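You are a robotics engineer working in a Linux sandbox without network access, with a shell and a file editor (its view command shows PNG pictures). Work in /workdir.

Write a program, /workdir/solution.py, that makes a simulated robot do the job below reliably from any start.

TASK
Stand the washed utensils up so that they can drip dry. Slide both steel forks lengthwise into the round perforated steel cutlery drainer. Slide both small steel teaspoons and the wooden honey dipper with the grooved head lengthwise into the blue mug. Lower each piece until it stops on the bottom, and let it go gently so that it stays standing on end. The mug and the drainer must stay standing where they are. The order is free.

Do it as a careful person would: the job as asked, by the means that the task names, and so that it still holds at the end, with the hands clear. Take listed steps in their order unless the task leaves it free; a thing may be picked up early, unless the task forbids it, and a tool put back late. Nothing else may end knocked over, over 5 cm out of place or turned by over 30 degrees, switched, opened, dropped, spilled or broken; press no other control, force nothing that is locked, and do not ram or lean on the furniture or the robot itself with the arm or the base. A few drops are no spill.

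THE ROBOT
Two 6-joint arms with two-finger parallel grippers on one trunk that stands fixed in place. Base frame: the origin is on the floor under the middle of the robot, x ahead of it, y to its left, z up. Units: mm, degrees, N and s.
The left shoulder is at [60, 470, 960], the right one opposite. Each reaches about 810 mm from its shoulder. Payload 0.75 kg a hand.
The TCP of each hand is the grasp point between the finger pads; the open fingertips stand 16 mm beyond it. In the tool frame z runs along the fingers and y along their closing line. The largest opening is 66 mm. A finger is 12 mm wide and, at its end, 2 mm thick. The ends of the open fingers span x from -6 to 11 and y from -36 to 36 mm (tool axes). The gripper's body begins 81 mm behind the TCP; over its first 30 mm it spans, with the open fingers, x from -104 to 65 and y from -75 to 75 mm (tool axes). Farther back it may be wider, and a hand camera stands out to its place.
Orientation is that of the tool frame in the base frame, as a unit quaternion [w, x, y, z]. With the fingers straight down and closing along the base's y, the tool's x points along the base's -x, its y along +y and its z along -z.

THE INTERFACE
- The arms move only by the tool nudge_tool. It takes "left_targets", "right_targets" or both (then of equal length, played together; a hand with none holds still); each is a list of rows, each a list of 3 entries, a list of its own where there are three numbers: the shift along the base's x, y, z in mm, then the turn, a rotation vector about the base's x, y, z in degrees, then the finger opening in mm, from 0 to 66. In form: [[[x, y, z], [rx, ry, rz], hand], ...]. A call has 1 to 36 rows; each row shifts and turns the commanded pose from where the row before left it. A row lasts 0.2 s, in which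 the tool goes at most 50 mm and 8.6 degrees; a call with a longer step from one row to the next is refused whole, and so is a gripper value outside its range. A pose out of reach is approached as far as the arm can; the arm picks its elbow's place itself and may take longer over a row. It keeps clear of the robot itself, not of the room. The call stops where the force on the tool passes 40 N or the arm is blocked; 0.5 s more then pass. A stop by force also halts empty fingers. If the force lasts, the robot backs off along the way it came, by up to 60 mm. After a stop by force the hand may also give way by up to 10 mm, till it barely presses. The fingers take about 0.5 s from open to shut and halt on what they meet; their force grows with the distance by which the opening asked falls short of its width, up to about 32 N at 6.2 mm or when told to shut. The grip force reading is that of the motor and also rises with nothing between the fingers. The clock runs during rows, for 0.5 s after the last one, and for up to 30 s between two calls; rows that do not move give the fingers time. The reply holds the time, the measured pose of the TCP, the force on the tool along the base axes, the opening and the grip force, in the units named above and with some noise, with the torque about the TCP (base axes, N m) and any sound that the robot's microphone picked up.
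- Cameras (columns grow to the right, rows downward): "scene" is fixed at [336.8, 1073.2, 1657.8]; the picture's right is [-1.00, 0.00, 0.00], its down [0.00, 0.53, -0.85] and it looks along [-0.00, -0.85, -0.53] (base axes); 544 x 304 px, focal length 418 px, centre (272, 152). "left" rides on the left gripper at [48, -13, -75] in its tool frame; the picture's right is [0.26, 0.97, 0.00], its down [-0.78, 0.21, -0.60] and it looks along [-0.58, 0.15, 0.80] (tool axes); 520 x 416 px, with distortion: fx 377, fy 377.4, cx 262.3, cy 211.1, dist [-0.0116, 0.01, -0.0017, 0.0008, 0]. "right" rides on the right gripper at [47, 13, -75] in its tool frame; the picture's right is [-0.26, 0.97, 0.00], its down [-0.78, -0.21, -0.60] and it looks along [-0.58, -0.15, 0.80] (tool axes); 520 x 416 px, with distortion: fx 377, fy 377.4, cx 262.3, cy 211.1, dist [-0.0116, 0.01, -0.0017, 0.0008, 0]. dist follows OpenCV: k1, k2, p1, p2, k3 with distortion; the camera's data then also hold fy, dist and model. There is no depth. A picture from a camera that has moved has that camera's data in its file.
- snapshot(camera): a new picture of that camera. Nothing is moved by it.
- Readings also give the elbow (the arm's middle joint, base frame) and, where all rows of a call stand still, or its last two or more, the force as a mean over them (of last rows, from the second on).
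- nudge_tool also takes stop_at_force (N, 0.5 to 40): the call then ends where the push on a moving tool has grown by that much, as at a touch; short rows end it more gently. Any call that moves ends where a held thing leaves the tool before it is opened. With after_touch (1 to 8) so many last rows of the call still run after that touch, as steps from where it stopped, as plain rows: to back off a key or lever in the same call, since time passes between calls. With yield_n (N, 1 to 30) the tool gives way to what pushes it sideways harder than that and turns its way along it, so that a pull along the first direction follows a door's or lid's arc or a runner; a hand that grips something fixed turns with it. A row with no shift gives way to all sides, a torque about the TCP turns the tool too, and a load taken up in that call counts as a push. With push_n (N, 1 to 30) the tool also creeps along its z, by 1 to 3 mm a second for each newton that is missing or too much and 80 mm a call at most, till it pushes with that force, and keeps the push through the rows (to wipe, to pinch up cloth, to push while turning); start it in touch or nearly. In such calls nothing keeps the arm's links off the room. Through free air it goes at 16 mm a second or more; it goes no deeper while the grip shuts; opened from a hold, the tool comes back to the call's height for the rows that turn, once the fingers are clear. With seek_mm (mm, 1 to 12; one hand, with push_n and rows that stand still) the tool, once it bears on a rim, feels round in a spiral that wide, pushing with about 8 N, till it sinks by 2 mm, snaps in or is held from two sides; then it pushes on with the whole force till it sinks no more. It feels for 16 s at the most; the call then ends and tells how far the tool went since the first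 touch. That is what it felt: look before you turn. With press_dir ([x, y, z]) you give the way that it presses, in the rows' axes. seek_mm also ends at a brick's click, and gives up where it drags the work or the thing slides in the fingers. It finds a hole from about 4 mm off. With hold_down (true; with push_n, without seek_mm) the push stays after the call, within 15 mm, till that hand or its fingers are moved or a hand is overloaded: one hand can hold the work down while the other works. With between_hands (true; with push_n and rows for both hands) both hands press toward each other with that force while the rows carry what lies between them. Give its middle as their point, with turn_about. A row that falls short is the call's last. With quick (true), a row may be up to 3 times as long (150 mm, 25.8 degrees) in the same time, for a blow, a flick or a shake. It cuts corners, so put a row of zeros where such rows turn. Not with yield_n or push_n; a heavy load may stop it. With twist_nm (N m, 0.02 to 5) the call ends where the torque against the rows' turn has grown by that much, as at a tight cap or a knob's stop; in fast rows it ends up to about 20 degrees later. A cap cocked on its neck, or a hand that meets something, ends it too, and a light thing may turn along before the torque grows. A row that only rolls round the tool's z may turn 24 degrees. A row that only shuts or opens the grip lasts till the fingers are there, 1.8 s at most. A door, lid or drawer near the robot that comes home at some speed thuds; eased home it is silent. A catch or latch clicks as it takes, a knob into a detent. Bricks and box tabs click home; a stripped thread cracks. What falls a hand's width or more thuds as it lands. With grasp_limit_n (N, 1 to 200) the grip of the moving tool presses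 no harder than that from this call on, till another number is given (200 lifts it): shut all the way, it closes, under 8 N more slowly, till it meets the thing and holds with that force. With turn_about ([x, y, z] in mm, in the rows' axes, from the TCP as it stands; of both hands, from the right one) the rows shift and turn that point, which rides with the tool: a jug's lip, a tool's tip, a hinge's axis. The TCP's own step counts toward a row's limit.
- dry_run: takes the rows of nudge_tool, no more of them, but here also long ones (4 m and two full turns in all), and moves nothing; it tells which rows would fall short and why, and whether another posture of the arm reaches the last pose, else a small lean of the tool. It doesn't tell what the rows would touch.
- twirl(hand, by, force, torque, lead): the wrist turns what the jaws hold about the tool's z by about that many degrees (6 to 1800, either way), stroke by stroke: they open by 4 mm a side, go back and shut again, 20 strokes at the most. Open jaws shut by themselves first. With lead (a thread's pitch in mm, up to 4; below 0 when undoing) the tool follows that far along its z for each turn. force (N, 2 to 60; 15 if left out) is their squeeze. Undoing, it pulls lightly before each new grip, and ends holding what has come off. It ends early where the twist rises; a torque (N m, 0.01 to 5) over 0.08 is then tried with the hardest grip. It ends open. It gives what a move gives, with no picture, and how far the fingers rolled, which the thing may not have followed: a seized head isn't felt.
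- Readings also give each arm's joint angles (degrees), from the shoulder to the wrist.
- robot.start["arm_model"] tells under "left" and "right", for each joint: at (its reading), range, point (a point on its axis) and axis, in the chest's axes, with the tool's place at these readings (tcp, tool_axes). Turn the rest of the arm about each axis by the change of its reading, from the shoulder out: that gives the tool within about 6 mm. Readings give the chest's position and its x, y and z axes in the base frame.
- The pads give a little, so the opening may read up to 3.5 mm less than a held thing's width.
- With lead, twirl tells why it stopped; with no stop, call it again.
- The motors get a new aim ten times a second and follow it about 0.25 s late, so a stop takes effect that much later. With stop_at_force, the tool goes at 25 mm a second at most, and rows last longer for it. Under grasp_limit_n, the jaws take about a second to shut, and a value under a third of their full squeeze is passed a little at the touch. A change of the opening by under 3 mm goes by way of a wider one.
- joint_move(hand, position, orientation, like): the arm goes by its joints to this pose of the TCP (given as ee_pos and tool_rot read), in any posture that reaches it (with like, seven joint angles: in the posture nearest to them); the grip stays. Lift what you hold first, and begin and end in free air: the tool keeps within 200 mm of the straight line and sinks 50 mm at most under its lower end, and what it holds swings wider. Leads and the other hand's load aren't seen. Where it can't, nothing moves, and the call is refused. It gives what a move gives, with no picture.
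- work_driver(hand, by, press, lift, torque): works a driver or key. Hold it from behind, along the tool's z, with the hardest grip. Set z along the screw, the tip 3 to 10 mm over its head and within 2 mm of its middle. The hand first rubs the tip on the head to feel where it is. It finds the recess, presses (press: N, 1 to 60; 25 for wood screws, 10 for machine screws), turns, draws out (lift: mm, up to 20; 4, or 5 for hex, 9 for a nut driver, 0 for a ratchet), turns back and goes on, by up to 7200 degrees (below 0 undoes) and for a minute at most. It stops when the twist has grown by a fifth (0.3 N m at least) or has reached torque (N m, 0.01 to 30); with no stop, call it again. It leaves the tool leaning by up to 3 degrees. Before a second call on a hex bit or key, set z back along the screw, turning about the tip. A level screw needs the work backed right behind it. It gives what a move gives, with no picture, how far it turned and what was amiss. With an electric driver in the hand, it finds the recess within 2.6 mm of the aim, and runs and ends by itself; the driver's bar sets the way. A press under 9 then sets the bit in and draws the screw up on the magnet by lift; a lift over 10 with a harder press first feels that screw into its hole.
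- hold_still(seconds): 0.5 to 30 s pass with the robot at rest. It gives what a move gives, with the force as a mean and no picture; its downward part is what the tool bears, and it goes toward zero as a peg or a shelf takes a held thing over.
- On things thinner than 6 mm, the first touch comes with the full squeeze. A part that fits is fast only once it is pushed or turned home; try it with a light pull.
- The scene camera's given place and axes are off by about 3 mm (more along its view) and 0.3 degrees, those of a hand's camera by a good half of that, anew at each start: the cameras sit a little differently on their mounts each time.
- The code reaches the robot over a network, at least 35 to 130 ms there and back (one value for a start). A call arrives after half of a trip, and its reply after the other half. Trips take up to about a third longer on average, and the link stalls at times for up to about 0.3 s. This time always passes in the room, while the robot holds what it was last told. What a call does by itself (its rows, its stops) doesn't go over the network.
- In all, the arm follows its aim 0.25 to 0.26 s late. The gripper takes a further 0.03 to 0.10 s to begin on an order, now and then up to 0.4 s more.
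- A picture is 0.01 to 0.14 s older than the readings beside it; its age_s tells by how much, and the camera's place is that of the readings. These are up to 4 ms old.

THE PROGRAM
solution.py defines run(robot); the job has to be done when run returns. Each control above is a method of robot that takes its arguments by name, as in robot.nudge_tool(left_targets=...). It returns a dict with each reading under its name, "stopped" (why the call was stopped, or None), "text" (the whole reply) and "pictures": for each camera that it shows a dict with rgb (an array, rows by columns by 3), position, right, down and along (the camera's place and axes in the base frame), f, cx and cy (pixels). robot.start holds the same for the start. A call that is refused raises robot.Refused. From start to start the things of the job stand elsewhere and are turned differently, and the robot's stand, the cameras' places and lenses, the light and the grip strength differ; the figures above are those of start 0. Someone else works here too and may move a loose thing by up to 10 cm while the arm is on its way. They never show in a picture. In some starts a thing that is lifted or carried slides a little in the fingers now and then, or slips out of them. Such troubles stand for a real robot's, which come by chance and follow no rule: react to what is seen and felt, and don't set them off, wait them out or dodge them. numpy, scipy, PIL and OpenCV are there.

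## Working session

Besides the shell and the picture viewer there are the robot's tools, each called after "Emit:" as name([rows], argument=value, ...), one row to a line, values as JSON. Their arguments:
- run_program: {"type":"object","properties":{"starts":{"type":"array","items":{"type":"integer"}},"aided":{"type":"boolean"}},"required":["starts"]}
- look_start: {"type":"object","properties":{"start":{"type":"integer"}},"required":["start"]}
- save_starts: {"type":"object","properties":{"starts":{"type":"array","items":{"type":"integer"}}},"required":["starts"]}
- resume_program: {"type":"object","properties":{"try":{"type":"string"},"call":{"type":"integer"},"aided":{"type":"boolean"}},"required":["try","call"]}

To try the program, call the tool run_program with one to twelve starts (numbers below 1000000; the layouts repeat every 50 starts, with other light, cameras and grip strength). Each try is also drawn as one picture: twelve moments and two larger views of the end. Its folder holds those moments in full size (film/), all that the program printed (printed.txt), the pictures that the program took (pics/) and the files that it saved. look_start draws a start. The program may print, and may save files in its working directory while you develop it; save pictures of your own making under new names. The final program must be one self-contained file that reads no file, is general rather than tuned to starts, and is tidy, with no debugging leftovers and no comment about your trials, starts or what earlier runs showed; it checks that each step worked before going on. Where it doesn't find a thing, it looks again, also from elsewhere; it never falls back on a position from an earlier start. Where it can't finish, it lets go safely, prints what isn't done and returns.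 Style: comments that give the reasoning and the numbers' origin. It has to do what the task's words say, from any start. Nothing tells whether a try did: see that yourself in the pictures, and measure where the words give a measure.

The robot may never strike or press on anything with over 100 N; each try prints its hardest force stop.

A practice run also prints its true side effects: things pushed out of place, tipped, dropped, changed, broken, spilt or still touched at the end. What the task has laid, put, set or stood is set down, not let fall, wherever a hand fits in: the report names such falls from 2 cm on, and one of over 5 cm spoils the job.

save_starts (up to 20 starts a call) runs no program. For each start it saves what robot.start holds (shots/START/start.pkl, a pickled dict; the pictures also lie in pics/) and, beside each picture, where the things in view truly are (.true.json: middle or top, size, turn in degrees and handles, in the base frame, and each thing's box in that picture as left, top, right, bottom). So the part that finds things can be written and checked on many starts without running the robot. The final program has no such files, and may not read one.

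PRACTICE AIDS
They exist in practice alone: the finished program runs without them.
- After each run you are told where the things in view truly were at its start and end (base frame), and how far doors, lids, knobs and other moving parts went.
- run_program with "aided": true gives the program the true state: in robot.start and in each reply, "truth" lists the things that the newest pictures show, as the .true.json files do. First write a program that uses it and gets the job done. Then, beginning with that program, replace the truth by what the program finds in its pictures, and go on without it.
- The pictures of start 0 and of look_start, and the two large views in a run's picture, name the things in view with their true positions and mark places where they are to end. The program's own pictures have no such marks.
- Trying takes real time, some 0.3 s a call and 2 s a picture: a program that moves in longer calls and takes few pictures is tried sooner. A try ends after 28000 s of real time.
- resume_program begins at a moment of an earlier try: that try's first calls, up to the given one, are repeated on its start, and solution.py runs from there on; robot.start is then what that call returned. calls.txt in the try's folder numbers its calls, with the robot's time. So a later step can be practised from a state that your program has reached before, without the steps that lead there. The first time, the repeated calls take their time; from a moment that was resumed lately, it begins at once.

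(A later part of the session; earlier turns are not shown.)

```bash
cd /workdir; cat src/30_things.py
```

```text
# ---------------------------------------------------------------- finding the things

# Warmth (see View.warmth) less that of the worktop; a property of the material, not the light.
STEEL, BEECH, BAMBOO, BLUE = -0.12, 0.075, 0.18, -0.6


class Shape:
    """A utensil, measured in close-up pictures. Its frame has the origin under the handle's end,
    x toward the head and z up as it lies. Rows: x, half width, half thickness, height."""

    def __init__(self, name, warmth, grips, rows):
        self.name, self.warmth, self.rows = name, warmth, np.array(rows, float)
        self.grips = grips  # x of grips that keep the fingers over the rim, the best first
        self.length = self.rows[-1, 0]
        self.flatness = 1 - self.rows[1, 2] / self.rows[1, 1]  # of the handle; 0 if it is round
        self.stations = np.linspace(0, self.length, 50)

    def section(self, x):
        return [np.interp(x, self.rows[:, 0], column) for column in self.rows.T[1:]]

    def spine(self, x=None):
        x = self.stations if x is None else np.asarray(x, float)
        return np.stack([x, 0 * x, self.section(x)[2]], axis=-1)

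    @cached_property
    def balls(self):
        """Spheres (x, y, z, radius) along both edges and the middle, for clearances."""
        x = np.linspace(0, self.length, 21)
        wide, thick, height = self.section(x)
        return np.unique(np.vstack([np.column_stack([x, side * (wide - thick), height, thick])
                                    for side in (-1, 0, 1)]), axis=0)

    def outline(self, at, axes, eye):
        """Closed silhouettes as seen from eye, one for each of many poses."""
        # The points crowd at both ends, which alone tell where the piece is lengthwise.
        x = np.append(self.stations[:-3], self.length - np.linspace(7, 0, 11))
        spine = self.spine(x) @ axes.transpose(0, 2, 1) + at[:, None]
        side = unit(np.cross(axes[:, :, 0], at - eye))
        away = np.cross(side, axes[:, :, 0])
        wide, thick, _ = self.section(x)
        reach = np.hypot(np.outer((side * axes[:, :, 1]).sum(1), wide),
                         np.outer((side * axes[:, :, 2]).sum(1), thick))[..., None]
        # Seen at a slant, the silhouette of a tapering part wanders round its cross-section.
        slant = (spine - eye) @ axes[:, :, :1] / ((spine - eye) @ away[..., None])
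        sine = np.clip(np.gradient(thick, x)[:, None] * slant, -0.8, 0.8)
        spine = spine + thick[:, None] * sine * away[:, None]
        reach = reach * np.sqrt(1 - sine ** 2) * side[:, None]
        head, end = (np.linspace(0.7, -0.7, count)[:, None] for count in (5, 15))
        return np.concatenate([spine + reach, spine[:, -1:] + head * reach[:, -1:],
                               (spine - reach)[:, ::-1], spine[:, :1] - end * reach[:, :1]], axis=1)

    def stencils(self, yaw, cell):
        """Plan-view kernels: the inside less a band around it, and the outline's direction."""
        half = int((self.length / 2 + 10) / cell)
        grid = np.mgrid[-half:half + 1, -half:half + 1].transpose(1, 2, 0) * cell
        x, y = grid @ level(yaw)[:2], np.abs(grid @ level(yaw + 90)[:2])
        outside = np.maximum(y - self.section(x + self.length / 2)[0], np.abs(x) - self.length / 2)
        inside = np.clip(0.5 - outside / cell, 0, 1)
        band = np.clip((3 - np.abs(outside - 5)) / cell, 0, 1)
        normal = np.gradient(inside, axis=0) + 1j * np.gradient(inside, axis=1)
        edge = normal * np.exp(1j * np.angle(normal)) / np.abs(normal).sum()
        return np.float32([inside / inside.sum() - band / band.sum(), edge.real, edge.imag])


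FORK = Shape("fork", STEEL, (20, 14, 28, 36), [
    (0, 3.5, 1.5, 2), (4, 5.5, 1.5, 2), (30, 5.3, 1.5, 4), (80, 3.9, 1.5, 9.5), (106, 2.8, 1.5, 12),
    (112, 3.3, 1.5, 12), (120, 7.3, 1.5, 11), (132, 11, 1.5, 7), (145, 12.4, 1.5, 3),
    (160, 12.4, 1, 2), (178, 11.7, 1, 10), (195, 11, 1, 20)])
DEEP_SPOON = Shape("teaspoon", STEEL, (14, 20, 26), [
    (0, 2, 1, 2), (3, 4.5, 1, 2), (40, 3.6, 1, 6), (62, 2.6, 1, 10), (84, 2.2, 1, 13),
    (92, 2.9, 1, 12.5), (97, 8.1, 2, 11), (105, 13.4, 4, 9), (115, 14.6, 4, 8), (125, 13, 4, 8),
    (134, 8.8, 2, 9), (140, 3, 1, 9)])
FLAT_SPOON = Shape("teaspoon", STEEL, (14, 20, 26), [
    (0, 2, 1, 2), (5, 4.3, 1, 2), (62, 4.6, 1, 2), (80, 6.4, 1, 2), (93, 9, 1, 3),
    (108, 13.7, 2, 4), (122, 15.5, 2, 4), (132, 13.5, 2, 4), (138, 8, 1, 5), (140, 3, 1, 5)])
DIPPER = Shape("honey dipper", BEECH, (22, 14, 30, 38), [
    (0, 3, 3, 4), (3, 3.7, 3.7, 4), (121, 3.7, 3.7, 11), (123, 9, 9, 11), (130, 12, 12, 12),
    (148, 12, 12, 13), (153, 8, 8, 13), (158, 3, 3, 13.5)])


class Piece:
    """A utensil at a pose, and how well the pictures bear that out."""

    def __init__(self, shape, pose, score=0.0):
        self.shape, self.pose, self.score = shape, pose, score
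        self.spine = pose.out(shape.spine())
        self.middle = self.spine.mean(axis=0)

    def moved(self, by):
        return Piece(self.shape, by @ self.pose, self.score)

    def balls(self):
        return np.column_stack([self.pose.out(self.shape.balls[:, :3]), self.shape.balls[:, 3]])

    def lowest(self):
        return (self.balls() @ [0, 0, 1, -1]).min()

    def hand(self, x, tilt=0.0, roll=0.0):
        """The hand that straddles the lying piece at x, fingertips on the worktop."""
        axes, grip = hand_axes(bearing(self.pose.axes[:, 0]), tilt, roll), self.shape.spine(x)
        return Pose(self.pose.out(grip) - axes[:, 2] * (grip[2] / axes[2, 2] + FINGERTIP), axes)

    def overlaps(self, other):
        """Whether two finds are the same thing; crossing ones share less than half their length."""
        return np.mean(cdist(self.spine, other.spine).min(axis=1) < 14) > 0.5


def outline_score(views, outline, blur):
    """How well closed 3-d outlines lie on edges of their own direction: 0 by chance, 1 at best.

    outline(eye) gives an array of candidates by points by 3."""
    total = seen = 0.0
    for view in views:
        camera = view.camera()
        pixels = view.pixels(outline(camera.at), camera)
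        field = view.sample(view.edges[blur], pixels)
        u, v = np.moveaxis(np.roll(pixels, 1, axis=1) - np.roll(pixels, -1, axis=1), 2, 0)
        total += (((v * v - u * u) * field[..., 0] - 2 * u * v * field[..., 1])
                  / (u * u + v * v + 1e-9)).mean(axis=1)
        seen += field[..., 2].mean(axis=1)
    return total / (seen + 0.3)  # a glimpse of a short arc must not win


def fit_outline(views, outline, start, steps, doubt=lambda x: 0.0):
    """Narrowing grid search over the numbers x of outline(x, eye); gives x and its score.

    doubt(x) is taken off the score of unlikely numbers."""
    grid = np.array(list(itertools.product(*([0, -step, step] if step else [0] for step in steps))))
    x = np.array(start, float)
    if not views:
        return x, 0.0
    for blur, shrink in zip(np.repeat(BLURS, 3), (1, 1, 0.7, 0.5, 0.5, 0.35, 0.25, 0.15, 0.1)):
        tries = x + grid * shrink
        scores = outline_score(views, partial(outline, tries), blur) - doubt(tries)
        x = tries[scores.argmax()]
    return x, float(scores.max())


def search_outline(views, outline, grid, steps, count, doubt=lambda x: 0.0):
    """The best of so many fits, begun at the best rows of a grid that are well apart."""
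    scores = np.concatenate([outline_score(views, partial(outline, part), BLURS[1]) - doubt(part)
                             for part in np.array_split(grid, len(grid) // 2000 + 1)])
    fits = []
    for _ in range(count):
        guess = grid[scores.argmax()]
        scores[(np.abs(grid - guess) <= 4 * np.array(steps)).all(axis=1)] = -1
        fits.append(fit_outline(views, outline, guess, steps, doubt))
    note("   fits", *[f"{x} {score:.2f}" for x, score in sorted(fits, key=lambda fit: -fit[1])[:3]])
    return max(fits, key=lambda fit: fit[1])


def fit_hanging(views, held, tool):
    """Fits a piece in the pinch of a tool that is at that pose, give or take 9 mm sideways.
    It may have slid along its length, swung about the closing line or rolled over.

    Gives the piece in tool axes, and how far aside the tool seems to be."""
    grip, along = held.spine[np.abs(held.spine[:, 0]).argmin()], held.pose.axes[:, 0]

    def poses(x):
        # x: the tool's shift in x and y, then the slide, the swing and the roll.
        swing = from_rotvec(x[:, 3:4] * [0, 1, 0]) @ from_rotvec(x[:, 4:] * along)
        slid = held.pose.at - grip + x[:, 2:3] * along
        return grip + times(swing, slid), swing @ held.pose.axes

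    def outline(x, eye):
        at, axes = poses(x)
        return held.shape.outline(tool.out(at) + x[:, :3] * [1, 1, 0], tool.axes @ axes, eye)

    def doubt(x):
        return 0.01 * np.log1p((x / [4, 4, 6, 4, 30]) ** 2).sum(axis=1)

    aside = np.arange(-9, 10, 3.0)
    grid = itertools.product(aside, aside, (-10, 0, 10, 20), range(-50, 51, 2), (-90, 0, 90, 180))
    x, score = search_outline(views, outline, np.array(list(grid)), [1.5, 1.5, 2, 1, 0], 5, doubt)
    return (Piece(held.shape, Pose(*(part[0] for part in poses(x[None]))), score),
            x[:3] * [1, 1, 0])


def seeing(views, points):
    """Those views that show at least a third of the points."""
    return [view for view in views
            if view.sample(view.free, view.pixels(points[None])).mean() > 0.33]


def fit_lying(views, shape, middle, yaw, known=False):
    """Fits a piece that lies flat about there. If that pose is known from earlier views, its
    height is kept, and a shift has to pay for itself with a better fit."""

    def poses(x):
        axes = Rotation.from_euler("z", x[:, 3:], degrees=True).as_matrix()
        return x[:, :3] - axes[:, :, 0] * shape.length / 2, axes

    def doubt(x):
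        if known:
            return 0.01 * np.log1p(((x[:, :3] - middle) ** 2).sum(axis=1) / 2 ** 2)
        return 0.02 * np.maximum(0, COUNTER - 2 - x[:, 2])  # nothing lies under the worktop

    views = seeing(views, middle + np.outer(shape.stations - shape.length / 2, level(yaw)))
    x, score = fit_outline(views, lambda x, eye: shape.outline(*poses(x), eye),
                           [*middle, yaw], [2.5, 2.5, 0 if known else 3, 2], doubt)
    return Piece(shape, Pose(*(part[0] for part in poses(x[None]))), score)


class Plan:
    """The worktop from above: per cell the median warmth of all views, less the wood's.

    What lies flat comes out sharp; what is tall falls elsewhere in each view and fades."""

    CELL = 2.0
    UNSEEN = -0.3  # stands in as the warmth of cells that no view shows; cold like the floor

    def __init__(self, views, vessels):
        low, high = REACH
        x, y = np.mgrid[low[0]:high[0]:self.CELL, low[1]:high[1]:self.CELL]
        self.views, self.points = views, np.dstack([x, y, np.full_like(x, COUNTER + 6)])
        layers, edges = [], 0j
        for view in views:
            pixels = view.pixels(self.points)
            field = view.edges[BLURS[1]].copy()
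            for vessel in vessels:
                cv2.fillConvexPoly(field, cv2.convexHull(np.int32(view.pixels(vessel.hull()))), 0)
            field = view.sample(field, pixels)
            layers.append(np.ma.array(view.sample(view.warmth, pixels) - view.arm.wood,
                                      mask=field[..., 2] < 0.99))
            # The chain rule carries each edge's normal from the picture into the plan.
            normal = np.sqrt(field[..., 0] + 1j * field[..., 1])
            dx, dy = ((step * normal.conj()).real for step in np.gradient(pixels @ [1, 1j]))
            edges += np.abs(normal) ** 2 * np.exp(2j * np.arctan2(dy, dx))
        layers = np.ma.stack(layers)
        self.warmth = np.ma.median(layers, axis=0).filled(self.UNSEEN)
        self.edges = edges / (layers.count(axis=0) + 0.5)

    def morph(self, mask, how, width):
        size = int(width / self.CELL) | 1
        kernel = cv2.getStructuringElement(cv2.MORPH_ELLIPSE, (size, size))
        return cv2.morphologyEx(np.uint8(mask), how, kernel) > 0

    @cached_property
    def bare(self):
        return self.morph(np.abs(cv2.blur(self.warmth, (3, 3))) < 0.045, cv2.MORPH_OPEN, 10)

    @cached_property
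    def worktop(self):
        """Bare wood and what lies on it or over its edge, but no broad patch (sink, floor)."""
        broad = self.morph(self.warmth < 0.4 * STEEL, cv2.MORPH_OPEN, 50)
        return self.morph(self.bare, cv2.MORPH_DILATE, 60) & ~self.morph(broad, cv2.MORPH_DILATE, 6)

    def likeness(self, warmth):
        """1 where a cell of the worktop has that colour, 0 on wood and off the worktop."""
        near, weight = (cv2.GaussianBlur(np.float32(layer), (0, 0), 15 / self.CELL)
                        for layer in (self.warmth * self.bare, self.bare))
        share = (self.warmth - near / (weight + 0.02)) / warmth
        return np.clip(1.6 * share - 0.2, 0, 1) * self.worktop * (self.warmth < 0.75 * BAMBOO)

    def candidates(self, shape, count):
        """The few places where colour and edges fit a shape best, as (colour, middle, yaw)."""
        maps = np.float32([self.likeness(shape.warmth), self.edges.real, self.edges.imag])
        best, colours, yaws = np.zeros(maps.shape)
        for yaw in range(0, 360, 4):
            colour, *edge = (cv2.filter2D(layer, -1, stencil, borderType=cv2.BORDER_CONSTANT)
                             for layer, stencil in zip(maps, shape.stencils(yaw, self.CELL)))
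            score = (colour + 5 * sum(edge)) * self.worktop  # blurred edges reach only 0.25
            better = score > best
            best[better], colours[better], yaws[better] = score[better], colour[better], yaw
        for _ in range(count):
            cell = np.unravel_index(best.argmax(), best.shape)
            yield colours[cell], np.append(self.points[cell][:2], COUNTER), yaws[cell]
            offset = (self.points - self.points[cell]) @ turn("z", yaws[cell])
            best[(np.abs(offset[..., 0]) < shape.length / 2) & (np.abs(offset[..., 1]) < 12)] = 0

    def pieces(self):
        """Everything that looks like a utensil, likeliest first, each by its best-fitting shape."""
        finds, kept, off_worktop = [], [], self.distances(self.worktop)
        for shape in (FORK, DEEP_SPOON, FLAT_SPOON, DIPPER):
            for colour, middle, yaw in self.candidates(shape, 7):
                if colour > 0.25:
                    finds.append(fit_lying(self.views, shape, middle, yaw))
                    finds[-1].score *= (colour * np.mean(off_worktop(finds[-1].spine) < 15)) ** 0.5
        for piece in sorted(finds, key=lambda piece: -piece.score * piece.shape.length ** 0.3):
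            if piece.score > 0.2 and not any(piece.overlaps(other) for other in kept):
                kept.append(piece)
        return kept

    def distances(self, mask):
        """A function that gives the horizontal distance of points from the masked cells."""
        field = self.CELL * (distance_transform_edt(~mask) - distance_transform_edt(mask))
        if not mask.any():
            field[:] = 1000.0

        def distance(points):
            cells = np.rint((points[..., :2] - self.points[0, 0, :2]) / self.CELL).astype(int)
            cells = np.clip(cells, 0, np.array(mask.shape) - 1)
            return field[cells[..., 0], cells[..., 1]]

        return distance

    def rack(self):
        """Footprint of the bamboo dish rack: the hull of its colour, and all that lies behind."""
        bamboo = self.morph(self.warmth > 0.75 * BAMBOO, cv2.MORPH_OPEN, 6)
        _, patches = cv2.connectedComponents(np.uint8(self.morph(bamboo, cv2.MORPH_DILATE, 24)))
        mask = np.zeros(bamboo.shape, np.uint8)
        if bamboo.any():
            rows, columns = np.nonzero(bamboo & (patches == np.bincount(patches[bamboo]).argmax()))
            front = rows < rows.min() + 80 / self.CELL  # tall parts smear out behind the feet
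            cv2.fillConvexPoly(mask, cv2.convexHull(np.int32([columns[front], rows[front]]).T), 1)
        # The upper rails overhang the feet by about 10 mm.
        return self.morph(np.maximum.accumulate(mask, axis=0), cv2.MORPH_DILATE, 20)


class Vessel:
    """The mug or the drainer: an upright cylinder that is found by its rim."""

    def __init__(self, name, radius, height, depth, wanted):
        self.name, self.radius, self.inside = name, radius, radius - 2.5
        self.height, self.depth = height, depth
        self.wanted = wanted  # names of the pieces that belong in it
        self.ring = radius * level(np.arange(0, 360, 7.5))
        self.rim = None  # middle of the opening
        self.seen_by = None  # the arm whose camera measured the rim last
        self.handle = None  # bearing of a blue handle
        self.contents = []  # pieces, placed relative to the rim

    def hull(self):
        return self.rim + np.vstack([self.ring, self.ring - self.height * UP])

    def find(self, views):
        """The rim's middle, or None. Clutter scores up to 0.25, so a rim at a new place has to
        reach 0.31, and one where it was seen before less."""
        if not views:
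            return None
        known = self.rim is not None
        low, high = (self.rim - 120, self.rim + 120) if known else REACH
        heights = self.rim[2] + np.array([-6, 0, 6]) if known else [COUNTER + self.height]
        grid = np.array(list(itertools.product(
            np.arange(low[0], high[0], 4), np.arange(low[1], high[1], 4), heights)))

        def doubt(x):
            return 0.12 * (np.tanh(((x - self.rim) ** 2).sum(axis=1) / 30 ** 2) if known else 1)

        rim, score = search_outline(views, lambda x, eye: x[:, None] + self.ring,
                                    grid, [3, 3, 3], 3, doubt)
        return rim if score > 0.19 else None

    def fit_standing(self, views, piece):
        """Fits a piece that stands head down in the vessel, most likely as it did before."""
        shape = piece.shape
        tip, rest = shape.spine([shape.length, shape.length - 1.07 * self.depth])
        own = frame(unit(rest - tip), UP)

        def poses(x):
            # x: the foot's place and its height over the bottom, where the handle passes the
            # rim's level, and the roll about the line between the two.
            foot = x[:, :3] - self.depth * UP
            along = unit(np.insert(x[:, 3:5], 2, 0, axis=1) - foot)
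            side = unit(np.cross(UP, along))
            roll = from_rotvec(x[:, 5:] * [1, 0, 0])
            axes = np.stack([along, side, np.cross(along, side)], axis=2) @ roll @ own.T
            return foot - axes @ tip, axes

        def outline(x, eye):
            eye = eye - self.rim
            points = shape.outline(*poses(x), eye)
            through = points + (eye - points) * (points[..., 2:] / (points[..., 2:] - eye[2]))
            hidden = (points[..., 2] < 0) & (np.linalg.norm(through, axis=2) > self.inside - 2)
            return self.rim + np.where(hidden[..., None], 0, points)  # such points score nothing

        def doubt(x):
            at, axes = poses(x)
            moved = np.linalg.norm(at - piece.pose.at, axis=1) + np.linalg.norm(
                at + axes @ tip - piece.spine[-1], axis=1)
            return 0.06 * np.tanh(moved / 50) + 0.003 * np.abs(x[:, 2])

        grid = np.array([(*foot, 0, *(self.inside - 2) * level(turned)[:2], roll)
                         for foot in disc(self.inside - 4, self.inside / 5)[:, :2]
                         for turned in range(0, 360, 4) for roll in (0, 90, 180)])
        x, score = search_outline(views, outline, grid, [3, 3, 1.5, 1, 1, 20], 3, doubt)
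        return Piece(shape, Pose(*(part[0] for part in poses(x[None]))), score)

    def find_contents(self, views):
        """Refits the pieces, the plainest first; its edges then cannot be taken for another's."""
        left, self.contents = self.contents, []
        while left:
            before, piece = max(((piece, self.fit_standing(views, piece)) for piece in left),
                                key=lambda pair: pair[1].score)
            left.remove(before)
            self.contents.append(piece)
            at, axes = piece.pose.at[None] + self.rim, piece.pose.axes[None]
            views = [view.without(piece.shape.outline(at, axes, view.camera().at)[0])
                     for view in views]

    def find_handle(self, views):
        """The handle is where a column 32 mm outside the wall looks blue from all sides."""
        bearings = np.arange(0, 360, 5.0)
        columns = (self.rim + (self.radius + 32) * level(bearings)[:, None]
                   - np.outer([30, 38, 46], UP))
        blue = bare = 0.0
        for view in views:
            pixels = view.pixels(columns)
            warmth = view.sample(view.warmth, pixels) - view.arm.wood
            blue += view.sample(view.free, pixels) * (warmth < 0.7 * BLUE)
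            bare += view.sample(view.free, pixels) * (warmth > 0.4 * STEEL)
        self.handle = bearings[gaussian_filter1d((blue - bare).sum(1), 1.5, mode="wrap").argmax()]

    def distance(self, points):
        """From the vessel taken as solid, with its handle and what stands in it."""
        offset = points - self.rim
        aside = np.linalg.norm(offset[:, :2], axis=1) - self.radius
        if self.handle is not None:
            ear = offset - (self.radius + 20) * level(self.handle)
            aside = np.minimum(aside, np.linalg.norm(ear[:, :2], axis=1) - 18)
        above = offset[:, 2]
        distance = np.where((aside > 0) & (above > 0), np.hypot(aside, above),
                            np.maximum(aside, above))
        for piece in self.contents:
            distance = np.minimum(distance, cdist(offset, piece.spine[:25:3]).min(axis=1) - 4)
        return distance


def wood_warmth(views):
    """The worktop's warmth in one camera: it fills most of the brighter half of the survey."""
    light = np.concatenate([view.logs[view.free > 0][::20, 0] for view in views])
    warmth = np.concatenate([view.warmth[view.free > 0][::20] for view in views])
    return float(np.median(warmth[light > np.percentile(light, 70)]))
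```

```bash
cd /workdir; cat src/40_arm.py src/50_room.py
```

```text
# ---------------------------------------------------------------- moving one arm

class Setback(Exception):
    """A step did not work out; the message says what was seen or felt."""


def hand_axes(heading, tilt=0.0, roll=0.0):
    """Fingers down with the camera looking toward heading, then tipped that way and rolled."""
    return turn("z", heading) @ turn("x", roll) @ turn("y", 180 - tilt)


class Arm:
    """One arm, moved in calibrated poses."""

    # How far each joint trails its command through friction, in degrees; measured by
    # coming to the same command from both sides.
    FRICTION = np.array([0.15, 0.95, 0.43, 0.18, 0.23, 0.2])
    WIDE = 66.0
    SHUT = 0.8  # empty fingers read 0, and a handle pinched across its thickness 1.7 mm

    def __init__(self, robot, side):
        self.robot, self.side, self.model = robot, side, Kinematics(side, robot.start)
        self.errors = np.zeros(12)  # see Calibration
        self.wood = 0.0  # the worktop's warmth in this camera
        self.opening = self.WIDE
        self.held = None  # the piece in the fingers, in tool axes
        self.trail = []  # the poses by which it was raised from the worktop
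        self.lead = np.zeros(6)  # the part of FRICTION that the command is now ahead by
        self.read(robot.start)
        self.aim = self.tool
        self.lens = View(robot.start["pictures"][side], self)  # tells what open fingers hide

    def read(self, reply):
        w, x, y, z = reply[self.side + "_tool_rot"]
        self.reading = Pose(reply[self.side + "_ee_pos"],
                            Rotation.from_quat([x, y, z, w]).as_matrix())
        self.gap = reply[self.side + "_finger_gap"]
        self.body = self.balls(self.tool, self.gap)

    @property
    def tool(self):
        return self.model.pose(self.model.joints(self.reading) + self.errors[:6])

    def line(self, start, goal, step=30.0):
        """Poses along a straight line. The hand turns as it would if all joints moved evenly,
        which keeps the wrist from passing through its stops."""
        first, last = self.model.joints(start), self.model.joints(goal)
        count = int(max(np.linalg.norm(goal.at - start.at) / step, np.abs(last - first).max() / 7))
        return [Pose(start.at + (goal.at - start.at) * share,
                     self.model.pose(first + (last - first) * share).axes)
                for share in np.linspace(0, 1, count + 2)[1:]]

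    def follow(self, poses, onward=False):
        """Moves through the poses. Rows count from where the hand is read to be, which takes out
        its sag; with onward they count from the last aim, so that a touch shows as a lag."""
        if poses is None:
            raise Setback(f"the {self.side} arm has no clear way to go")
        joints = self.model.joints(self.aim if onward else self.tool) - self.errors[:6]
        last, rows = self.model.pose(joints + self.lead), []
        for self.aim in poses:
            step = self.model.joints(self.aim) - self.errors[:6] - joints
            joints = joints + step
            self.lead = np.clip(self.lead + self.FRICTION * step / 0.1, -self.FRICTION, self.FRICTION)
            command = self.model.pose(joints + self.lead)
            shift, twist = command.at - last.at, to_rotvec(command.axes @ last.axes.T)
            parts = int(max(np.linalg.norm(shift) / 49, np.linalg.norm(twist) / 8.5)) + 1
            rows += [[(shift / parts).tolist(), (twist / parts).tolist(), self.opening]] * parts
            last = command
        self.send(rows + self.still(1))

    def still(self, count):
        return [[[0, 0, 0], [0, 0, 0], self.opening]] * count

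    def send(self, rows):
        for first in range(0, len(rows), 36):
            try:
                reply = self.robot.nudge_tool(**{self.side + "_targets": rows[first:first + 36]})
            except self.robot.Refused as refusal:
                raise Setback(f"a move of the {self.side} arm was refused: {refusal}") from None
            self.read(reply)
            if reply["stopped"]:
                self.aim = self.tool
                raise Setback(f"the {self.side} arm was stopped: {reply['stopped']}")
            if self.held and self.gap < self.SHUT:
                raise Setback(f"the {self.held.shape.name} has slipped out of the fingers")

    def move(self, goal, step=30.0, onward=False):
        self.follow(self.line(self.aim if onward else self.tool, goal, step), onward)

    def set_fingers(self, opening):
        self.opening = min(float(opening), self.WIDE)
        self.send(self.still(3))

    def look(self):
        return View(self.robot.snapshot(camera=self.side)["pictures"][self.side], self)

    def sink(self, goal, beyond):
        """Feels down from just over the goal, at most `beyond` mm past it, and gives the height
        over the goal at which the hand stopped. Joint friction drowns the force reading, so a
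        touch is told by the hand staying behind its 2.5 mm steps."""
        heights, lag = [self.tool.at[2] - goal.at[2]], 0.0
        while heights[-1] > -beyond and lag < 10:
            self.move(self.aim.shifted(-2.5 * UP), onward=True)
            heights.append(self.tool.at[2] - goal.at[2])
            lag += 2.5 + heights[-1] - heights[-2]
            if len(heights) > 2 and heights[-3] - heights[-1] < 1.2 and lag > 4:
                break
        note("sink", np.array(heights), self.tool.at - goal.at, lag)
        # Taking back the lag and some of the friction's play ends the pressing, but lifts nothing.
        self.send([[[0, 0, float(lag + 4)], [0, 0, 0], self.opening]])
        return heights[-1]

    def balls(self, pose, opening):
        """Spheres (x, y, z, radius) round the hand and forearm at a pose."""
        fingers = np.add([(1, -3, 10, 6), (0, -2, -6, 11), (-11, 7, -28, 11), (11, 7, -28, 11),
                          (-16, 12, -55, 15), (16, 12, -55, 15)], [0, opening / 2, 0, 0])
        half = np.vstack([fingers, (-9, 62, -93, 17), (9, 62, -93, 17), (0, 28, -95, 24)])  # rail
        hand = np.vstack([half, half * [1, -1, 1, 1],
                          (45, 0, -97, 27), (-45, 0, -108, 30), (-85, 0, -106, 28),  # camera mounts
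                          (0, 0, -145, 42), (0, 0, -200, 42)])  # motor and wrist
        wrist = pose.out([0, 0, -self.model.HAND])
        q = self.model.joints(pose)
        toward_elbow = -(turn("z", self.model.sign * q[0]) @ turn("y", q[1] + q[2]))[:, 2]
        forearm = wrist + np.outer([60, 120, 180, 240, 300], toward_elbow)
        return np.column_stack([np.vstack([pose.out(hand[:, :3]), forearm]),
                                np.append(hand[:, 3], np.full(5, 38))])


# ---------------------------------------------------------------- planning

class Room:
    """What stands on the worktop, and hand poses and routes that keep clear of it."""

    RACK_TOP = COUNTER + 400  # the rack with plates standing in its upper tier

    def __init__(self, arms, vessels, plan):
        self.arms, self.vessels = arms, vessels
        self.from_rack = plan.distances(plan.rack())
        self.off_worktop = plan.distances(plan.morph(plan.bare, cv2.MORPH_CLOSE, 150))

    def clearance(self, arm, pose, opening, loaded=True):
        """Least distance of the arm and its load from anything; only the fingers and the load,
        whose spheres are the small ones, may touch the worktop."""
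        balls = arm.balls(pose, opening)
        if loaded and arm.held:
            balls = np.vstack([balls, arm.held.moved(pose).balls()[::3]])
        at, radius = balls[:, :3], balls[:, 3]
        gaps = [np.maximum(self.from_rack(at), at[:, 2] - self.RACK_TOP) - radius,
                (at[:, 2] - COUNTER - radius)[radius > 16]]
        gaps += [vessel.distance(at) - radius for vessel in self.vessels]
        for other in self.arms:
            if other is not arm:
                gaps.append((cdist(at, other.body[:, :3]) - other.body[:, 3]).min(axis=1) - radius - 25)
        return min(gap.min() for gap in gaps)

    def toll(self, arm, path, limit, floor=12.0):
        """What a path costs in length and risk; infinite if it is barred or costs over limit.
        It may come as near to things as its ends are. A load stays `floor` mm over the worktop."""
        opening, ends = arm.gap if arm.held else arm.opening, (arm.tool, path[-1])
        room = min(4.0, *(arm.model.room(end) - 1 for end in ends))
        if any(arm.model.room(pose) < room for pose in path) or np.abs(np.diff(
                [arm.model.joints(pose) for pose in [arm.tool] + path], axis=0)).max() > 25:
            return math.inf
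        need, cost = min(12.0, *(self.clearance(arm, end, opening) - 3 for end in ends)), len(path)
        for pose in path:
            clearance = self.clearance(arm, pose, opening)
            cost += (max(0, 30 - clearance) / 10) ** 2
            if arm.held:
                # A piece that slips out must land where it can be picked up again.
                load = arm.held.moved(pose)
                cost += np.clip(self.off_worktop(load.middle) + 90, 0, 120) / 8
                cost += math.inf if load.spine[:, 2].min() < COUNTER + floor else 0
            if clearance < need or cost >= limit:
                return math.inf
        return cost

    def route(self, arm, goal):
        """The cheapest of some detours, upward and along x, that is clear; or None."""
        start = arm.tool
        paths = [arm.line(start, goal)]
        turns = [start.axes, paths[0][len(paths[0]) // 2].axes, goal.axes]
        if not arm.held:  # pointing away from the shoulder, the hand can change its flank
            outward = bearing((start.at + goal.at) / 2 - arm.model.shoulder)
            turns.insert(2, hand_axes(outward + 180, -57))
        for rise, back, pair in itertools.product(
                (-60, 0, 60, 130), (0, -50, 50, 130), itertools.combinations_with_replacement(turns, 2)):
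            height = max(start.at[2], goal.at[2]) + rise
            stops = [start] + [Pose([end.at[0] - back, end.at[1], max(height, end.at[2])], axes)
                               for end, axes in zip((start, goal), pair)] + [goal]
            if min(map(arm.model.room, stops[1:3])) > min(3, arm.model.room(start) - 1):
                paths.append(sum(map(arm.line, stops, stops[1:]), []))
        best, least = None, math.inf
        for path in sorted(paths, key=len):
            cost = self.toll(arm, path, least) if len(path) < least else math.inf
            if cost < least:
                best, least = path, cost
        return best

    def grasp(self, arm, piece, grips, taken, limit=math.inf):
        """The hand at one of those places along a piece; None if none costs less than limit.

        Upright fingers bear along the handle and hold it rigidly; tipped ones pinch it at a
        corner, so the hand leans only as far as its body needs to clear its neighbours."""
        best, least = None, limit
        for x, tilt, roll in itertools.product(grips, (0, -5, 5, -10), range(-24, 25, 4)):
            cost = ((tilt / 4) ** 2 + (roll / (16 - 8 * piece.shape.flatness)) ** 2
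                    + ((x - grips[0]) / (0.4 * grips[0])) ** 2)
            way = [piece.hand(x, tilt, roll).shifted(height * UP) for height in (0, HOVER)]
            if cost >= least or min(map(arm.model.room, way)) < 5:
                continue
            clearance = min(self.clearance(arm, step, PICK_OPENING) for step in way)
            closing = way[0].out(np.linspace([0, -16, FINGERTIP], [0, 16, FINGERTIP], 5))
            cost += (max(0, 14 - clearance) / 3) ** 2 + max(0, 12 - cdist(closing, taken).min())
            if clearance > 4 and cost < least:
                best, least, told = way[0], cost, (x, tilt, roll, clearance, cost)
        note("grasp", piece.shape.name, *(told if best else ["none"]))
        return best

    def spot(self, arm, taken):
        """The shortest shift that brings the held piece to open worktop."""
        piece = arm.held.moved(arm.tool)
        best, least = np.zeros(3), math.inf
        for shift in disc(140, 15):
            hand = piece.hand(piece.shape.grips[0]).shifted(shift)
            way = [arm.tool.shifted(share * shift + height * UP)
                   for share, height in ((0.3, 30), (0.6, 30), (1, 0))]
            if min(map(arm.model.room, way + [hand])) < 6:
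                continue
            cost = (np.linalg.norm(shift) / 40
                    + (max(0, 30 - cdist(piece.spine + shift, taken).min()) / 6) ** 2
                    + max(0, self.off_worktop(piece.spine + shift).max() + 10) / 5
                    + (max(0, 22 - self.clearance(arm, hand, PICK_OPENING, loaded=False)) / 4) ** 2)
            if cost < least and min(self.clearance(arm, pose, PICK_OPENING) for pose in way) > 4:
                best, least = shift, cost
        note("spot", best, least)
        return best

    def raising(self, arm, flank, taken):
        """A path that stands the held piece up like a ladder, its head just over the worktop and
        off the other pieces, and turns it until the hand is on that flank; then its cost.

        A piece picked off the worktop is pinched by the last 3 mm of the fingers. Held level, its
        weight can swing it down or draw it out of them; held upright, it can only slide along."""
        start, held, lying = arm.tool, arm.held, arm.held.moved(arm.tool)
        along, floor = level(bearing(lying.pose.axes[:, 0])), lying.lowest()

        def pose(share, yaw, roll, delay, drag):
            rise = share ** delay
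            axes = (turn("z", share * yaw) @ from_rotvec(rise * 88 * np.cross(UP, along))
                    @ from_rotvec(rise * roll * along) @ start.axes)
            piece = held.moved(Pose(start.at, axes))
            shift = lying.spine[-1] + share * drag - piece.spine[-1]
            shift[2] = floor + 2 + 38 * rise ** 5 - piece.lowest()  # 40 mm clears the other pieces
            return Pose(start.at + shift, axes)

        ways = []
        for drag in [share * (lying.spine[0] - lying.spine[-1]) + [inward, 0, 0]
                     for share in (0, 0.5, 1) for inward in (0, -50, 50, 90)]:
            track = lying.spine[-1] + np.outer(np.linspace(0, 0.9, 12), drag)
            risk = (2 * max(0, 22 - cdist(track, taken).min()) + np.linalg.norm(drag) / 20
                    + max(0, self.off_worktop(track[-1]) + 90) / 2)
            for yaw, roll in itertools.product(range(-260, 261, 20), (0, -40, 40)):
                end = pose(1, yaw, roll, 1, drag)
                if (arm.model.flank(end) == flank and arm.model.room(end) > 10
                        and self.clearance(arm, end, arm.gap) > 15):
                    ways += [(risk + abs(roll) / 10, 14 + abs(yaw) // 10, (yaw, roll, delay, drag))
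                             for delay in (1, 2)]
        best, least = None, math.inf
        for risk, count, way in sorted(ways, key=lambda entry: entry[0] + entry[1]):
            if risk + count < least and arm.model.room(pose(0.5, *way)) > 4:
                path = [pose(share, *way) for share in np.linspace(0, 1, count + 1)[1:]]
                cost = risk + self.toll(arm, path, least - risk, -math.inf)
                if cost < least:
                    best, least, told = path, cost, way
        note("raising", flank, *(told + (least,) if best else ["none"]))
        return best, least

    def hidden(self, arm, camera, points):
        """The share of the points that a camera misses for its fingers, the rack or the other arm."""
        rays = np.linspace(camera.at, points, 20)
        seen = arm.lens.sample(arm.lens.free, arm.lens.pixels(points[None], camera))[0]
        seen *= self.from_rack(rays).min(axis=0) > 0
        for other in self.arms:
            if other is not arm:
                gaps = cdist(rays.reshape(-1, 3), other.body[:, :3]) - other.body[:, 3]
                seen *= gaps.reshape(*rays.shape[:2], -1).min(axis=(0, 2)) > 0
        return 1 - seen.mean()

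    def outlooks(self, arm, points, distances, fault):
        """Hand poses from which the camera has the points well in view, the best first.

        fault(offset) tells how badly a camera at that offset from their middle would do."""
        here, eye, middle, poses = arm.model.joints(arm.tool), arm.lens.eye(), points.mean(axis=0), []
        spots = np.array([(0, 0, 1), (0, -0.2, 1), (-0.2, -0.1, 1), (0.2, -0.1, 1)])  # in the picture
        for turns in itertools.product(range(0, 360, 15), range(-20, -111, -15), (0, -25, 25)):
            axes = hand_axes(*turns)
            for distance, spot in itertools.product(distances, spots):
                pose = Pose(middle - axes @ eye.out(distance * spot), axes)
                cost = fault(pose.out(eye.at) - middle) + distance / 150
                if cost < 12 and arm.model.room(pose) > 8:
                    cost += (12 * self.hidden(arm, pose @ eye, points)
                             + np.linalg.norm(arm.model.joints(pose) - here) / 150)
                    poses.append((cost, pose))
        return (pose for cost, pose in sorted(poses, key=lambda entry: entry[0])
                if cost < 18 and self.clearance(arm, pose, arm.WIDE) > 25)

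    def stance(self, arm, vessel, flank, swings=False, blocked=()):
        """The hand pose on that flank that has the held piece as it is to stand, and its cost.

        The head is on the bottom and the handle just short of the rim, if possible flat against
        it, so the piece neither falls nor rolls when let go. The straight way down to there is
        clear of the wall and of the pieces already standing. A piece that swings in the pinch
        can be made to lean only sideways. The head keeps away from the blocked places."""
        held, here, stances = arm.held, arm.tool.axes, []
        tip, balls = held.spine[-1], held.balls()
        in_hand = frame(unit(held.spine[0] - tip), -held.pose.axes[:, 2])
        others = np.vstack([piece.balls() for piece in vessel.contents] + [[500, 0, 0, 0]])
        blocked = np.reshape(blocked, (-1, 3))[:, :2]
        for heading, aside, lean in itertools.product(
                range(-132, 133, 12), (90, 270) if swings else range(0, 360, 30), (9, 12, 15, 19, 23, 28)):
            toward = heading + aside
            axes = from_rotvec(lean * level(toward + 90)) @ frame(UP, level(heading)) @ in_hand.T
            central = Pose(vessel.rim - vessel.depth * UP - axes @ tip, axes)
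            if arm.model.room(central) < 0 or arm.model.flank(central) != flank:
                continue
            body = central.out(balls[:, :3]) - vessel.rim
            run = body[np.abs(body[:, 2]).argmin()] @ level(toward)
            # Coming down, each part passes everything that is above its final place.
            over = np.maximum(body[:, None, 2] - others[:, 2], 0)
            for askew in (0, -8, 8, -16, 16):
                foot = (vessel.inside - 4) * level(toward + askew) - run * level(toward)
                flat = body[:, :2] + foot[:2]
                wall = vessel.inside - np.linalg.norm(flat, axis=1) - balls[:, 3]
                wall = wall[body[:, 2] < 30 - vessel.depth].min()
                apart = (np.hypot(cdist(flat, others[:, :2]), over) - others[:, 3] - balls[:, 3:]).min()
                # A foot half a head's width from the middle leaves room for the next one, and the
                # piece then leans too much to be jolted over.
                cost = ((max(0, 8 - wall) / 2) ** 2 + (max(0, 8 - apart) / 4) ** 2
                        + (askew / 14) ** 2 + ((foot @ level(toward) - 14) / 12) ** 2
                        + 2 * held.shape.flatness * abs(level(aside)[1])
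                        + np.maximum(0, 12 - np.linalg.norm(blocked - foot[:2], axis=1)).sum())
                stances.append((cost, central.shifted(foot), (heading, aside, askew, lean, foot, wall, apart)))
        best, least = None, math.inf
        for cost, pose, told in sorted(stances, key=lambda stance: stance[0]):
            if cost >= least:
                break
            way = [pose.shifted(height * UP) for height in (0, 30, 60, vessel.depth + ENTRY)]
            way.append(pose.shifted(-40 * pose.axes[:, 2] + 15 * UP))
            room = min(map(arm.model.room, way))
            if room < 6 or self.clearance(arm, pose, RELEASE_OPENING, loaded=False) < 1:
                continue
            clearance = min(self.clearance(arm, step, RELEASE_OPENING, loaded=False) for step in way)
            cost += ((max(0, 14 - clearance) / 5) ** 2.5 + (max(0, 20 - room) / 12) ** 2
                     + (np.linalg.norm(to_rotvec(pose.axes @ here.T)) / 100) ** 0.5)
            if clearance > 1 and cost < least:
                best, least, said = pose, cost, told + (clearance, room)
        note("stance", flank, *(said + (least,) if best else ["none"]))
        return best, least
```

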